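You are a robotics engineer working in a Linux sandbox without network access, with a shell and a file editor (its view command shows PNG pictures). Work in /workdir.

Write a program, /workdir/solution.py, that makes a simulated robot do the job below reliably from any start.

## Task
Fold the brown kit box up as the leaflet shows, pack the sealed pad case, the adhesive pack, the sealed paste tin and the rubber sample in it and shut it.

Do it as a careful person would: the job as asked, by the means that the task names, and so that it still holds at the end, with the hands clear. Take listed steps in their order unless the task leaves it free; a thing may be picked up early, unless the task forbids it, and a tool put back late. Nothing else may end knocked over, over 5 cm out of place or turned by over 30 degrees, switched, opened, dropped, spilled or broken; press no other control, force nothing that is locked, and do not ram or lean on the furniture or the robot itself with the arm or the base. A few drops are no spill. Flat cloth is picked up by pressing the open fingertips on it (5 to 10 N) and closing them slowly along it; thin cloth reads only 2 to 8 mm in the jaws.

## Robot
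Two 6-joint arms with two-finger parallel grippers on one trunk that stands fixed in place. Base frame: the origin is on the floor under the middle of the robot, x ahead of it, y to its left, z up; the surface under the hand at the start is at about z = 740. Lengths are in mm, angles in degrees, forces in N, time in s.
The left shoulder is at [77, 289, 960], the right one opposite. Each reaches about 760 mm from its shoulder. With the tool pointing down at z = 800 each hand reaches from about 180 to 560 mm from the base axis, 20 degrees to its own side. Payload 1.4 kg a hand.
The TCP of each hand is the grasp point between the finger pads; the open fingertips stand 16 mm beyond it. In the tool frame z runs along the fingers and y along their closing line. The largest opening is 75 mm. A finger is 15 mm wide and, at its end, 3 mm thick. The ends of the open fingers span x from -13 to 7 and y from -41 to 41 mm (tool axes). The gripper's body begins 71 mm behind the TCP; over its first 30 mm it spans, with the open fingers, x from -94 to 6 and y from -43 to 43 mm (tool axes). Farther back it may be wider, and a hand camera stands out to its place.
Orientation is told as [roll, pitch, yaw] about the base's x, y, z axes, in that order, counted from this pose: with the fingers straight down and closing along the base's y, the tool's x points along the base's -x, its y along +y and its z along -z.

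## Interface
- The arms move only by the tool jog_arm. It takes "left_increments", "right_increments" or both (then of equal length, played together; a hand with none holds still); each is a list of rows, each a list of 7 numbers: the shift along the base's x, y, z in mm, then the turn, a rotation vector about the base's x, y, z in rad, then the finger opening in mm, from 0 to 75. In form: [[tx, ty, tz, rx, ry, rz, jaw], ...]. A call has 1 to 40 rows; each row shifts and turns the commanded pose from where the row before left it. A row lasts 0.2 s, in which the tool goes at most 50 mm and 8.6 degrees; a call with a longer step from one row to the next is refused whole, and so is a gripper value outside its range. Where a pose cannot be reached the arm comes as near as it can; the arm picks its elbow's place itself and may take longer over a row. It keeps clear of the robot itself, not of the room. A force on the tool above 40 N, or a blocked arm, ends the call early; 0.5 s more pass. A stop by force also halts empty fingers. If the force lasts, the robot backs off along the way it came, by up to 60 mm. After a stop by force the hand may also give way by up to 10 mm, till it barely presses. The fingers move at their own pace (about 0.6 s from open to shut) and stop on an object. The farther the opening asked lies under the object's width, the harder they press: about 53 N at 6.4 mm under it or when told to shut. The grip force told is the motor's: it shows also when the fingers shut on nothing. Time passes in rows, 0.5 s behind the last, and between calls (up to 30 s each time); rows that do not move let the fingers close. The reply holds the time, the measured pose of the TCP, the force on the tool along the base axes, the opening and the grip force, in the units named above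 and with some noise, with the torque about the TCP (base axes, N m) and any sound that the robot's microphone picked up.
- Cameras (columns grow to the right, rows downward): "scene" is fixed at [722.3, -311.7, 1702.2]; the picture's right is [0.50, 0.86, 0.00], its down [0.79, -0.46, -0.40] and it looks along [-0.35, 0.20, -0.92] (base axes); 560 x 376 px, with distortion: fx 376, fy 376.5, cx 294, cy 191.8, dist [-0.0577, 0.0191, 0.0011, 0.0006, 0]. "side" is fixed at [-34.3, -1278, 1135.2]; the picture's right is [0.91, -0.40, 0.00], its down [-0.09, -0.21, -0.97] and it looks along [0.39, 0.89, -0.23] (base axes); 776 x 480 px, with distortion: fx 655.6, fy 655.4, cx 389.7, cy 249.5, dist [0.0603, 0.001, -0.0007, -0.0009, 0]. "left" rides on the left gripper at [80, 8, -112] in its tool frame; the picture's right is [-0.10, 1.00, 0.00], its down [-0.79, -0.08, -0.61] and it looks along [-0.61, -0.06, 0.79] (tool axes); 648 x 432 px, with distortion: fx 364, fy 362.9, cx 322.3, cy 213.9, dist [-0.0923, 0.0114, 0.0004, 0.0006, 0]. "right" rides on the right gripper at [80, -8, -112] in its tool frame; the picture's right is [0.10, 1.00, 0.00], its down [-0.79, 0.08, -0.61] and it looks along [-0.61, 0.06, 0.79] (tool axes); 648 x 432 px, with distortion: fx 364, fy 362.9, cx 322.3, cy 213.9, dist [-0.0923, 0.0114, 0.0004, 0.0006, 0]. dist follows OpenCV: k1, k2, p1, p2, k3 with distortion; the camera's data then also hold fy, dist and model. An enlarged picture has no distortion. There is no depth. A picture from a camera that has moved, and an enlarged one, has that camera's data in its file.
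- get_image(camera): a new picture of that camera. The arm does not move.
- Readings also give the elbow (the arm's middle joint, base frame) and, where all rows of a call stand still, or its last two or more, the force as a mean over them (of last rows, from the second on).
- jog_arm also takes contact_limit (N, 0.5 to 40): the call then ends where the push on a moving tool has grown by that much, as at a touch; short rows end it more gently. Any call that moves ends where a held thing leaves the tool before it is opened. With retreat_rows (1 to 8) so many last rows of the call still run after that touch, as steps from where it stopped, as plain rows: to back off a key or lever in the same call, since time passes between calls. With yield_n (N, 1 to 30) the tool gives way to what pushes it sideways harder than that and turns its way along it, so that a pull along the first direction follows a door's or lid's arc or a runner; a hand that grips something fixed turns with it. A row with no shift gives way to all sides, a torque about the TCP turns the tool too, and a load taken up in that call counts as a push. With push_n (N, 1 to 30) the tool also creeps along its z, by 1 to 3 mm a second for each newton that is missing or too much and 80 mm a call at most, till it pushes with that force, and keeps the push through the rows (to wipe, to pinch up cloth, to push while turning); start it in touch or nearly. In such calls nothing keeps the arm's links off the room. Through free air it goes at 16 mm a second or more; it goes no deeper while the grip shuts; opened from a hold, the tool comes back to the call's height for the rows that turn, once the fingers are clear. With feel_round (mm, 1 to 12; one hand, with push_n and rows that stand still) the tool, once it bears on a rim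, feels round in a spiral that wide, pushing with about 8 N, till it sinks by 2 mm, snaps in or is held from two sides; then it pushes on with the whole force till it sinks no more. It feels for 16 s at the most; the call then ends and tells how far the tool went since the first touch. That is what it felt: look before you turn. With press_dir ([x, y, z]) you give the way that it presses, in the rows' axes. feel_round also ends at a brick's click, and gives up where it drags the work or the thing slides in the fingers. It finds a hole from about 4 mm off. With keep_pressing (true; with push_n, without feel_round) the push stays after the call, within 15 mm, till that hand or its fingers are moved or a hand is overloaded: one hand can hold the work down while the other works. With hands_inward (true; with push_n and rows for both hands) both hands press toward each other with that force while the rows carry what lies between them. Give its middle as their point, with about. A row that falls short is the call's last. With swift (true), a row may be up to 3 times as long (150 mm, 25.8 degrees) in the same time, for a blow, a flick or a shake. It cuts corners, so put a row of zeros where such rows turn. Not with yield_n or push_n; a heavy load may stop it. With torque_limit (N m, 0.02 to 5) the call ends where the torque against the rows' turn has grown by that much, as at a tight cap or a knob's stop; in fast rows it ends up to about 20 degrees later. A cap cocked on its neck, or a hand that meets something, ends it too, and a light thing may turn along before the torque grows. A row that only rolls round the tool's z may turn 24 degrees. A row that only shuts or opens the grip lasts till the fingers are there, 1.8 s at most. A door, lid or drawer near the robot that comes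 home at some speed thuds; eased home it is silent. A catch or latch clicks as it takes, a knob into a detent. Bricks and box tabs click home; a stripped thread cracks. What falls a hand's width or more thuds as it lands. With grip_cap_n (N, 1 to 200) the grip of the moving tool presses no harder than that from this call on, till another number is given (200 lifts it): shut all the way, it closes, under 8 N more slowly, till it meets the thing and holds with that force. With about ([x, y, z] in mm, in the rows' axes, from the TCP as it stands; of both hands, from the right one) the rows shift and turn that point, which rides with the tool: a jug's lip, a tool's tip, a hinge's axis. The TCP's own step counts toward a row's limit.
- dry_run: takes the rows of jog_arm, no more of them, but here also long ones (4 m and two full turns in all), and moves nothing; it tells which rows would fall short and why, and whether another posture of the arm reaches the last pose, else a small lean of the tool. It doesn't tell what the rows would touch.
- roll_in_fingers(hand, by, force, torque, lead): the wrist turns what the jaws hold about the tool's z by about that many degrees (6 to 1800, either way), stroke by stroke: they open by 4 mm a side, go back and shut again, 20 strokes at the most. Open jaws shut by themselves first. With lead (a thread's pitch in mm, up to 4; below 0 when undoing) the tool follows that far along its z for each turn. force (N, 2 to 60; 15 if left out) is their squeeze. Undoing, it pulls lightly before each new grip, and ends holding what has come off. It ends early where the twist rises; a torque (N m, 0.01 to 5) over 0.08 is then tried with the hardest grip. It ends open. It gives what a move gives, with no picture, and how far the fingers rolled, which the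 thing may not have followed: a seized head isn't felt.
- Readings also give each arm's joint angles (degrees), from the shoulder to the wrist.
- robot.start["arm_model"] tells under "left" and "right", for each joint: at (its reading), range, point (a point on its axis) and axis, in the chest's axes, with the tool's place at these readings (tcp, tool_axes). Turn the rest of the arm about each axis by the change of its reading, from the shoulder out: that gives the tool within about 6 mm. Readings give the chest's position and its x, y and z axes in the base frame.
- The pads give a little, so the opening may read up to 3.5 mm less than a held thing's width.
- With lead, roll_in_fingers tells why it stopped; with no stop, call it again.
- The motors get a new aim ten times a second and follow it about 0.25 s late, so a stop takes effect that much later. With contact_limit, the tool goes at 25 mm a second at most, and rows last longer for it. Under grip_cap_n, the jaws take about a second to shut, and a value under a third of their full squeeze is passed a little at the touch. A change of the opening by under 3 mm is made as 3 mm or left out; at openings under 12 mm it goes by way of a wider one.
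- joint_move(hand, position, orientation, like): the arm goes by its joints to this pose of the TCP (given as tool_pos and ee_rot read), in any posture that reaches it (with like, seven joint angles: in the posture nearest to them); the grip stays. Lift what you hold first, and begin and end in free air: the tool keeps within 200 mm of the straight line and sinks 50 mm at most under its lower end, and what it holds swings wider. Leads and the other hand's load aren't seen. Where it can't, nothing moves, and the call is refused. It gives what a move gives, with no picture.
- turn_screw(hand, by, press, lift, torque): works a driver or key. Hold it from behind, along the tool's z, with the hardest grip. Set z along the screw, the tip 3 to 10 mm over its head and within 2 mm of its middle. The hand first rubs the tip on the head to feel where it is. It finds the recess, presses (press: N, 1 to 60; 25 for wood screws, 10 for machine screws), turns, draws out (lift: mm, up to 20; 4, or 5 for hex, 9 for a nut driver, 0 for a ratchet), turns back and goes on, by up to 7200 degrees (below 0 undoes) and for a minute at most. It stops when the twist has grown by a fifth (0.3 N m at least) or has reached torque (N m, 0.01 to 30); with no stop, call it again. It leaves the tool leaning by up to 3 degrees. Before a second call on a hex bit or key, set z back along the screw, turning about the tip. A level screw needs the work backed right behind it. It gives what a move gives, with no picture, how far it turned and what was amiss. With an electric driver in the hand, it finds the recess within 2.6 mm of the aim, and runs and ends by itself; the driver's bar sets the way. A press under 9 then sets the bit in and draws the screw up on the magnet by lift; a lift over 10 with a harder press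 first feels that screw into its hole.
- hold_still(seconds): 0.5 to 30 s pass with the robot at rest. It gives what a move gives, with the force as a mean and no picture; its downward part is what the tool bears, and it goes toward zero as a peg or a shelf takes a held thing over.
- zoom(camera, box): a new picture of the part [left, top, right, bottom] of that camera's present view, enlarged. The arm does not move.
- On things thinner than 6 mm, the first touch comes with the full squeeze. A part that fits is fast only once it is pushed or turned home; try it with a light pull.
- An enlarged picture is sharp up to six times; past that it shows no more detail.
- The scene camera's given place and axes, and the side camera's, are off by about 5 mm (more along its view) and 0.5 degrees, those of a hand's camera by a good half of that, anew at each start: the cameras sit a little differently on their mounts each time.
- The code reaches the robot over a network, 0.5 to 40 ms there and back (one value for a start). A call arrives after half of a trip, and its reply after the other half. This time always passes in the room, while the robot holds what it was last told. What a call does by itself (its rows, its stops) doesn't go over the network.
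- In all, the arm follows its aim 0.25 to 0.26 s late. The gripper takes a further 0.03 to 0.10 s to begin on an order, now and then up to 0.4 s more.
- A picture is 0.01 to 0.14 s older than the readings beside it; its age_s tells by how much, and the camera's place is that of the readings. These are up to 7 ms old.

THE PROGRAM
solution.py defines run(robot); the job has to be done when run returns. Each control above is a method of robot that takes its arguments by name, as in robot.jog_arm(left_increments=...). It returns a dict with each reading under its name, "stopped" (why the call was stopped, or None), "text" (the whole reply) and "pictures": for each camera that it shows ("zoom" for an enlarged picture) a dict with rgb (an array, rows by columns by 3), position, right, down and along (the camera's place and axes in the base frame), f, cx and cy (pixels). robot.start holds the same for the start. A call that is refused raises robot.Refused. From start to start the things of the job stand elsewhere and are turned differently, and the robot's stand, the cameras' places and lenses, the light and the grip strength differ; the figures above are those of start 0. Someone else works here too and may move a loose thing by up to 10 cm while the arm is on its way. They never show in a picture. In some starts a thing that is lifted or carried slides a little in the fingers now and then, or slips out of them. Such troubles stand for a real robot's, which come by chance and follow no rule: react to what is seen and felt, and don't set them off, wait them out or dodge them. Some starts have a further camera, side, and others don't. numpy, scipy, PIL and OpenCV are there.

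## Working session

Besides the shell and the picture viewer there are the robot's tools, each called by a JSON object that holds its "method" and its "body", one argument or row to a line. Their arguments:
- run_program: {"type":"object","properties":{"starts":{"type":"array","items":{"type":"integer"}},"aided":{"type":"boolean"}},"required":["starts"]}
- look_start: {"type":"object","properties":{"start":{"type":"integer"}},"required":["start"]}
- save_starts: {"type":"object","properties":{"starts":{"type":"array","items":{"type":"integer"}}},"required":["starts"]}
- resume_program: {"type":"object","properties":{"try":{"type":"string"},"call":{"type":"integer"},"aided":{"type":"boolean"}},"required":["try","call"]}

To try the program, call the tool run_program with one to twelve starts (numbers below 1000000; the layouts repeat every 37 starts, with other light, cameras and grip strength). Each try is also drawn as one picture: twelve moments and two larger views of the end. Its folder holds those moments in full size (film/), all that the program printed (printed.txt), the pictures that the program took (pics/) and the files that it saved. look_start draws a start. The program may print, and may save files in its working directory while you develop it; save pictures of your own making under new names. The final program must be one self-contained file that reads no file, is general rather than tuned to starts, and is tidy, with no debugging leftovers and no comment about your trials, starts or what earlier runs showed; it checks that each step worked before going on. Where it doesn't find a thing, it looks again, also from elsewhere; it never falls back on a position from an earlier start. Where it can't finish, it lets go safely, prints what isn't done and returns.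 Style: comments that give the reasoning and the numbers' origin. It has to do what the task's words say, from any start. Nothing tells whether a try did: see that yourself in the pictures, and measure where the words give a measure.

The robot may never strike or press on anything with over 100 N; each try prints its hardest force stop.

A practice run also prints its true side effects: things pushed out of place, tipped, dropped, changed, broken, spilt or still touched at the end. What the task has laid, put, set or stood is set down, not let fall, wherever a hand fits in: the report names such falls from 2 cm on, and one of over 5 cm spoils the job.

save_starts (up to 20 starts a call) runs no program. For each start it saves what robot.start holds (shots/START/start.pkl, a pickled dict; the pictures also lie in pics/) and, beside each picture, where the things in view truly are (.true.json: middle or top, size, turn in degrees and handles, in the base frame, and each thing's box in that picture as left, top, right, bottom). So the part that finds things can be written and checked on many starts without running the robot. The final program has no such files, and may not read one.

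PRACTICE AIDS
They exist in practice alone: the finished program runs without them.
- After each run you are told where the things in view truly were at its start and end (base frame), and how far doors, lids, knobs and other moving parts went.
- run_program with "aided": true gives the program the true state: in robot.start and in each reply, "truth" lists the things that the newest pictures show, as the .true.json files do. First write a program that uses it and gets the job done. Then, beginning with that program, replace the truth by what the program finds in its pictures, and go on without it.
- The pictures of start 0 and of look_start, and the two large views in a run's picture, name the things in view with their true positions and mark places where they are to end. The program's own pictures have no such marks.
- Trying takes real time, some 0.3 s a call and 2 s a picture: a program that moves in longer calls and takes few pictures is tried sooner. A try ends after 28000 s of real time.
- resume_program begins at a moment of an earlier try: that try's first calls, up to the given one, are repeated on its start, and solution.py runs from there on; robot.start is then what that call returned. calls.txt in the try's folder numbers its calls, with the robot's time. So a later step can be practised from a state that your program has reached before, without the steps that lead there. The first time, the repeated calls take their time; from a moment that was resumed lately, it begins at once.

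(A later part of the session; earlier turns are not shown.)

```bash
cd /workdir; wc -l src/*.py; cat b2.sh; cat dev/z8.py; cat src/9b_lid.py
```

```text
  172 src/1_kin.py
  100 src/2_box.py
  162 src/3_plan.py
  268 src/4a_see.py
   95 src/4b_things.py
  234 src/5_ctl.py
   76 src/6_job.py
  310 src/7_pinch.py
   74 src/8_ears.py
   89 src/9_front.py
  192 src/9b_lid.py
 1772 total
# b2.sh exp [run ckname]
cd /workdir; cat src/[0-9]*.py dev/dbg2.py dev/$1.py > solution.py
if [ -n "$2" ]; then python3 -c "
import zlib,base64,glob;print('CK=%r'%base64.b64encode(zlib.compress(open(sorted(glob.glob('runs/$2*'))[0]+'/ck_$3.pkl','rb').read())).decode())" >> solution.py; else echo "CK=None" >> solution.py; fi
python3 -c "import ast;ast.parse(open('solution.py').read())"
def L(b): return hs(b,'back','lid','flap','near wing','far wing')
def traced(f):
    def g(b,*a):
        p0=tpose(b); mv=b.move; print(f.__name__,a)
        def move(h,ks,*x,**k):
            rest=k.pop('rest',0)
            for i,key in enumerate(ks if SPLIT else [None]):
                try: mv(h,[key] if SPLIT else ks,*x,rest=rest*(not SPLIT or i==len(ks)-1),**k)
                finally: print(h[0],L(b),'T%d'%b.robot.T['brown kit box']['tilt'],*(tpose(b)-p0).astype(int),end=' | ')
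            print()
        b.move=move
        try: return f(b,*a)
        finally: del b.move
    return g
lift_lid=traced(lift_lid); tuck_lid=traced(tuck_lid)
def run(robot):
    global SPLIT
    b=rig(robot); r=b.room; b.look('scene'); DBG['errs']=1; SPLIT=0
    b.belief.folded('top',90,.3); b.belief.folded('inner',90,.3)
    if 'up' not in b.extra: raise_lid(b); b.extra['up']=1; ck(b,'up')
    SPLIT=1; tuck_lid(b,*make_room(b,plan_shut,'lid'))
    b.picture('scene'); print(L(b)); b.wait(30); b.picture('scene'); print(L(b)); zoom_at(b,'scene',r.box.point(0,0,30),170); ck(b,'shut')


# ---------------------------------------------------------------- the lid, with two hands

LID = 163.    # from its crease to the flap's
LID_PARTS = 'back', 'lid', 'flap', 'near wing', 'far wing'
FRONT_PARTS = 'front', 'top', 'inner'
TILT = 28.    # lifts the lid's end above the rack


def across(box, roll, lean):
    """Tool axes with the fingers closing along v. A roll tips the hand toward the lid, a lean away from the robot."""
    return box.axes @ turn(roll * EX) @ turn(lean * EY) @ DOWN


def lid_key(box, lean, back, lid, radius, roll, force, off=0.):
    """The shut fingers push on the lid's outside. While they are steeper than the lid, its end rests on them."""
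    folds = {'back': back, 'lid': lid}
    R, t = box.folded(folds).frames()['lid']
    steeper = max(100 - roll - back - lid, 0)
    off += (LID - radius) * sin(steeper) / cos(steeper) + 2.5 * abs(cos(roll + back + lid - 90))
    return Key(t + R @ [0, PANELS['lid'].pivot[1] - radius, -off], across(box, roll, lean), 0, wrench_at(force * R[:, 2]), folds)


def tilt_keys(box, lean):
    """Over the front wall, astride it, shut on it, and tipped about its foot."""
    R, p, tipped = across(box, 0, lean), box.point(0, 83.2, 24), Box(box.pose, box.angles, TILT)
    return [Key(p + 60 * UP, R, 50), Key(p, R, 50), Key(p, R, 5, wrench_at(-4 * UP)),
            Key(tipped.point(0, 83.2, 24), across(tipped, 0, lean), 5, wrench_at(-4 * UP))]


def raise_keys(box, lean, flat):
    """Under the lifted end of the lid with the hand rolled `flat`, round till the back wall meets the ears,
    and gently back. The lid's own crease gives some 10 degrees on the way."""
    box = Box(box.pose, box.angles, TILT)
    under = lid_key(box, lean, -4, 0, 145, flat, 0, 8)
    keys = [under._replace(p=under.p - 60 * box.axes[:, 1]), under]
    keys += [lid_key(box, lean, back, 8, 145, np.interp(back, [10, 45], [flat, 58]), 1.6) for back in np.linspace(0, 88, 7)]
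    return keys + [lid_key(box, lean, back, lid, 140, 58, force, off) for back, lid, force, off in
                   ((90, 15, 2.2, 0), (85, 12, 1, 0), (65, 10, .5, 0), (48, 6, 0, 0), (48, 6, 0, 30))]


def plan_raise(room, box, floor, name):
    def left_margin(lean, need):
        return room.margin('left', tilt_keys(box, lean), FRONT_PARTS, need, room.parked('right'), box)

    def right_margin(grip, need):
        return room.margin('right', raise_keys(box, *grip), LID_PARTS, need, room.arms['left'].shape(tilt_keys(box, left)[-1]),
                           Box(box.pose, box.angles, TILT))

    left, score = best([(abs(lean + 10) / 10, lean) for lean in (0, -15, -30)], left_margin, floor)
    if left is None:
        return None, floor
    right, other = best([(abs(grip[0] + 30) / 10, grip) for grip in product((-22, -30, -38), (84, 76))], right_margin, floor)
    return right and (left, right), min(score, other)


def lift_lid(rig, left, right):
    """The left hand holds the box tipped up by its front wall while the right one raises back wall and lid."""
    room = rig.room
    if arrive(rig, 'left', tilt_keys(room.box, left)[0]):
        box = room.box
        hold, push = tilt_keys(box, left), raise_keys(box, *right)
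        try:
            rig.move('left', hold[1:2])
            rig.move('left', hold[2:3], 4, rest=3)
            if not 6 < rig.arms['left'].gap < 12:
                raise Stopped('the front wall was not caught')
            rig.move('left', hold[3:], 8, rest=2)
            room.box = Box(box.pose, box.angles, TILT)
            rig.travel('right', push[0], 1)
            rig.belief.folded('back', 45, 12)
            rig.belief.folded('lid', 8, 8)
            rig.move('right', push[1:10], 10)
            rig.wait(6)
            rig.move('right', push[10:], 14)
            room.box = room.box.folded({'back': 51, 'lid': 6})
            rig.park('right')
            rig.move('left', hold[2:3], 8)
            rig.move('left', hold[1:2], rest=2)
            rig.move('left', hold[:1])
        except Stopped as stop:
            print(stop)
            rig.escape('left')
            rig.escape('right')
        rig.belief.moved(12)
    inspect(rig, 'left', 'back', 'lid', sure=3)


def raise_lid(rig):
    for _ in range(3):
        if rig.room.box.angles['back'] > 40:
            return
        lift_lid(rig, *make_room(rig, plan_raise, 'lid'))
    raise Trouble('the lid does not stay up')


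def stop_keys(box, lean):
    """The shut fingers stand against the front wall, high up, so that the box can neither slide nor tip."""
    R, p = across(box, -35, lean), box.point(0, 90, 40)
    return [Key(p - 50 * R[:, 2], R, 0), Key(p, R, 0)]


def shut_keys(box, lean):
    """The front fingertip stands the lid up, slides down it, and carries it over until the wings are in.
    The other one then comes down on the back wall, and the two hold the corner between them."""
    def key(back, lid, radius, force, gap=0., off=0.):
        one = lid_key(box, lean, back, lid, radius, 40, force, off)
        gap = (box.local(one.p)[1] + 88) / cos(40) if gap is None else gap
        return one._replace(p=one.p - gap / 2 * one.R[:, 1], jaw=gap, wrench=wrench_at(one.wrench[:3], gap / 2 * one.R[:, 1]))

    back, lid = box.angles['back'], box.angles['lid']
    if back + lid < 100:
        keys = [key(back, lid, 135, 0, off=30), key(back, lid, 135, 0), key(max(80, back), lid + 8, 135, 1), key(88, lid + 10, 55, 1.5)]
    else:
        keys = [key(back, lid, 55, 0, off=30), key(back, lid, 55, 0)]
    return keys + [key(90, max(45, lid), 55, 2.2, 20), key(90, 62, 55, 2.6, None)]


def tuck_keys(box, lean):
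    """The front finger's pad folds the flap past square, brings its edge down behind the front wall, and lets
    it spring against that wall. The flap asks for 3.6 N mm a degree, here at 30 mm from its crease."""
    def key(lid, flap, roll, force, off=0.):
        folds = {'back': 90, 'lid': lid, 'flap': flap}
        R, t = box.folded(folds).frames()['flap']
        axes = across(box, roll, lean)
        lever = 37.5 * axes[:, 1]
        return Key(t + R @ [0, PANELS['flap'].pivot[1] - 30, -off] - lever, axes, 75, wrench_at(force * R[:, 2], lever), folds)

    start = box.angles['flap']
    keys = [key(62, start, -20, 0, 35), key(62, start, -20, 0, 3)]
    keys += [key(lid, flap, -28, .12 * max(flap - start, 0)) for lid, flap in ((63, 70), (65, 85), (68, 100), (71, 110), (77.5, 106))]
    off = key(72, 90, -28, 0, 15)
    return keys + [key(77, 101, -28, 0, 2), off, off._replace(p=off.p + 45 * UP)]


def press_keys(box, lean):
    return [lid_key(box.folded({'flap': 95}), lean, 90, lid, 140, -10, force, off) for lid, force, off in
            ((75, 0, 25), (78, 0, 0), (84, 4, 0), (90, 6, 0), (90, 9, 0), (88, 0, 0), (88, 0, 60))]


def plan_shut(room, box, floor, name):
    def left_margin(lean, need):
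        return min(room.margin('left', keys(box, lean), FRONT_PARTS + LID_PARTS, need, room.parked('right'), box)
                   for keys in (tuck_keys, stop_keys, press_keys))

    def right_margin(lean, need):
        keys = shut_keys(box, lean)
        return min(room.margin('right', keys, LID_PARTS, need, room.arms['left'].shape(stop_keys(box, left)[-1]), box) + 4,
                   room.margin('right', keys[-1:], LID_PARTS, need, room.arms['left'].shape(tuck_keys(box, left)[5]), box))

    leans = [(abs(lean + 10) / 10, lean) for lean in (0, -15, -28)]
    left, score = best(leans, left_margin, floor)
    if left is None:
        return None, floor
    right, other = best(leans, right_margin, floor)
    return (None if right is None else (left, right)), min(score, other)


def tuck_lid(rig, left, right):
    """The box weighs next to nothing, so each hand in turn takes up the other one's push."""
    room, belief = rig.room, rig.belief
    if arrive(rig, 'left', stop_keys(room.box, left)[0]):
        stop, push = stop_keys(room.box, left), shut_keys(room.box, right)
        try:
            rig.move('left', stop[1:], 6, rest=1)
            rig.travel('right', push[0], 1)
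            rig.belief.folded('back', 89, 2)
            rig.belief.folded('lid', 60, 10)
            rig.belief.moved(4)
            rig.move('right', push[1:], 8, rest=2, brace=.8)
            rig.move('left', stop[:1])
            rig.believe()
            rig.travel('left', tuck_keys(room.box, left)[0], 1)
            rig.look('left')
            if room.box.angles['lid'] < 50:
                raise Stopped('the wings catch on the side walls')
            tuck = tuck_keys(room.box, left)
            rig.move('left', tuck[1:2], rest=1)
            rig.move('left', tuck[2:], 6, brace=1)
            press = press_keys(room.box, left)
            rig.move('left', press[:5], 8, rest=5)
            rig.move('left', press[5:])
            rig.move('right', [Key(push[-1].p - 70 * push[-1].R[:, 2], push[-1].R, push[-1].jaw)])
            rig.belief.folded('flap', 85, 15)
        except Stopped as trouble:
            print(trouble)
            rig.escape('left')
            rig.escape('right')
        rig.belief.folded('back', 85, 6)
        rig.belief.folded('lid', 80, 20)
        rig.belief.moved(12)
```

{"method": "resume_program", "body": {
  "try": "088_start33",
  "call": 621,
  "aided": true
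}}

```text
start 33: the program ran to its end; ended at 1503 s after 77 calls; force stops 0; side effects: kit box lid is still touched; picture: runs/089_start33/film.png
truly, at the start (base frame, mm): brown kit box middle [395.0, -208.0, 741.0], turned 160.0 degrees; sealed pad case middle [507.0, 35.0, 749.0], turned 76.0 degrees; brown kit box inside top [395.0, -210.0, 743.0], turned 160.0 degrees; adhesive pack middle [636.0, 83.0, 750.0], turned -141.0 degrees; sealed paste tin middle [348.0, 70.0, 749.0], turned -6.0 degrees; rubber sample middle [280.0, 130.0, 749.0], turned 110.0 degrees; brown kit box right side middle [284.0, -168.0, 741.0], turned to -0.0 degrees (shut 90.0, open 0.0); brown kit box front wall middle [434.0, -102.0, 741.0], turned to -0.0 degrees (shut 90.0, open 0.0); brown kit box right front ear middle [323.0, -62.0, 741.0], turned to -0.0 degrees (shut 90.0, open 0.0); brown kit box wall top middle [445.0, -74.0, 741.0], turned to -0.0 degrees (shut 90.0, open 0.0); brown kit box back wall middle [357.0, -315.0, 741.0], turned to -0.0 degrees (shut 90.0, open 0.0); brown kit box inner wall middle [455.0, -46.0, 741.0], turned to -0.0 degrees (shut 90.0, open 0.0); brown kit box right back ear middle [246.0, -273.0, 741.0], turned to 0.0 degrees (shut 90.0, open 0.0); brown kit box left side middle [506.0, -249.0, 741.0], turned to 0.0 degrees (shut 90.0, open 0.0); brown kit box left front ear middle [545.0, -143.0, 741.0], turned to -0.0 degrees (shut 90.0, open 0.0); brown kit box left back ear middle [468.0, -354.0, 741.0], turned to 0.0 degrees (shut 90.0, open 0.0)
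truly, at the end (base frame, mm): brown kit box middle [345.0, -157.0, 741.0], turned 179.0 degrees; sealed pad case middle [507.0, 35.0, 749.0], turned 76.0 degrees; adhesive pack middle [636.0, 83.0, 750.0], turned -141.0 degrees; sealed paste tin middle [348.0, 70.0, 749.0], turned -6.0 degrees; rubber sample middle [280.0, 130.0, 749.0], turned 110.0 degrees; brown kit box lid flap middle [346.0, -79.0, 864.0], turned to 22.0 degrees (shut 90.0, open 0.0); brown kit box lid middle [345.0, -175.0, 829.0], turned to 70.1 degrees (shut 90.0, open 0.0); brown kit box wall top middle [346.0, -74.0, 795.0], turned to 86.1 degrees (shut 90.0, open 0.0); brown kit box back wall middle [344.0, -246.0, 768.0], turned to 84.9 degrees (shut 90.0, open 0.0); brown kit box inner wall middle [346.0, -78.0, 769.0], turned to 93.1 degrees (shut 90.0, open 0.0); brown kit box front wall middle [346.0, -71.0, 768.0], turned to 89.5 degrees (shut 90.0, open 0.0); brown kit box right back ear middle [282.0, -240.0, 768.0], turned to 89.3 degrees (shut 90.0, open 0.0); brown kit box right lid wing middle [258.0, -162.0, 812.0], turned to 88.0 degrees (shut 90.0, open 0.0); brown kit box left lid wing middle [432.0, -164.0, 812.0], turned to 91.2 degrees (shut 90.0, open 0.0); brown kit box left front ear middle [409.0, -75.0, 768.0], turned to 89.6 degrees (shut 90.0, open 0.0); brown kit box left back ear middle [407.0, -242.0, 768.0], turned to 89.3 degrees (shut 90.0, open 0.0)
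truly, parts that move: brown kit box right side turns from 90 (shut) to 0 (open) degrees: -0 at the start, -0 to 90 on the way, 89.6 at the end; brown kit box front wall turns from 90 (shut) to 0 (open) degrees: -0 at the start, -0 to 90.2 on the way, 89.5 at the end; brown kit box right front ear turns from 90 (shut) to 0 (open) degrees: -0 at the start, -0 to 89.7 on the way, 89.6 at the end; brown kit box wall top turns from 90 (shut) to 0 (open) degrees: -0 at the start, -0 to 89.3 on the way, 86.1 at the end; brown kit box back wall turns from 90 (shut) to 0 (open) degrees: -0 at the start, -1 to 90.6 on the way, 84.9 at the end; brown kit box inner wall turns from 90 (shut) to 0 (open) degrees: -0 at the start, -0 to 93.1 on the way, 93.1 at the end; brown kit box right back ear turns from 90 (shut) to 0 (open) degrees: 0 at the start, 0 to 92.5 on the way, 89.3 at the end; brown kit box left side turns from 90 (shut) to 0 (open) degrees: 0 at the start, 0 to 90.5 on the way, 89.7 at the end
shift [ 337. -151.    0.] ('far', 0, 1, 0) | 75/0/90 2/53/90 2/53/90 75/0/90 75/0/90 => 90 d 26 50 -6 t1336
lift_lid (0, (-38, 84))
l -0,0,54,88,91 T0 0 0 0 | 
l -0,0,54,88,91 T0 0 -4 0 | 
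l -0,0,54,88,91 T28 0 8 0 | 
r -0,16,54,88,91 T29 0 10 0 | 
r -0,6,54,88,91 T29 0 11 0 | 
l 40,5,54,88,91 T1 3 -3 0 | 
l 39,5,54,88,91 T0 4 -2 0 | 
l 39,5,54,88,91 T0 4 -2 0 | 
lift_lid (0, (-38, 84))
l 39,4,54,88,91 T0 0 0 0 | 
l 39,4,54,88,91 T0 0 -1 0 | 
l 39,4,54,88,91 T27 0 11 0 | 
r 39,17,54,88,91 T27 0 11 0 | 
r 39,7,54,88,91 T28 0 12 0 | 
l 41,7,54,88,91 T0 3 -2 0 | 
l 41,7,54,88,91 T0 3 -2 0 | 
l 41,7,54,88,91 T0 3 -2 0 | 
CK up 664
tuck_lid (0, -15)
l 41,5,54,88,91 T0 0 0 0 | 
r 41,5,54,88,91 T0 0 -1 0 | r 41,9,54,88,91 T4 1 -5 0 | r 90,12,54,88,91 T0 0 -4 -1 | r 90,45,54,88,91 T0 0 -3 -1 | r 90,69,54,88,91 T0 0 -3 -1 | 
l 91,85,49,88,91 T0 0 -3 -1 | 
   look 676 left 0.91 top:90/86~0 flap:54/49~1
l 90,85,49,88,91 T0 0 -3 -1 | 
l 91,85,49,88,91 T0 0 -3 -1 | l 91,85,49,88,91 T0 1 -3 -1 | l 91,85,49,88,91 T0 0 2 0 | l 91,85,49,88,91 T0 0 2 0 | l 91,85,49,88,91 T0 0 3 0 | l 90,85,46,88,91 T0 0 3 0 | l 90,85,44,88,91 T0 0 3 0 | l 90,85,44,88,91 T0 0 3 0 | 
l 90,85,44,88,91 T0 0 3 0 | l 90,85,44,88,91 T0 0 3 0 | l 90,86,41,88,91 T0 0 3 0 | l 89,90,5,88,91 T0 0 3 0 | l 89,90,4,88,91 T0 0 3 0 | 
l 89,88,20,88,91 T0 0 3 0 | l 89,88,20,88,91 T0 0 3 0 | 
r 85,72,22,88,91 T0 1 1 -1 | 
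85,72,22,88,91
85,70,22,88,91
CK shut 698
```

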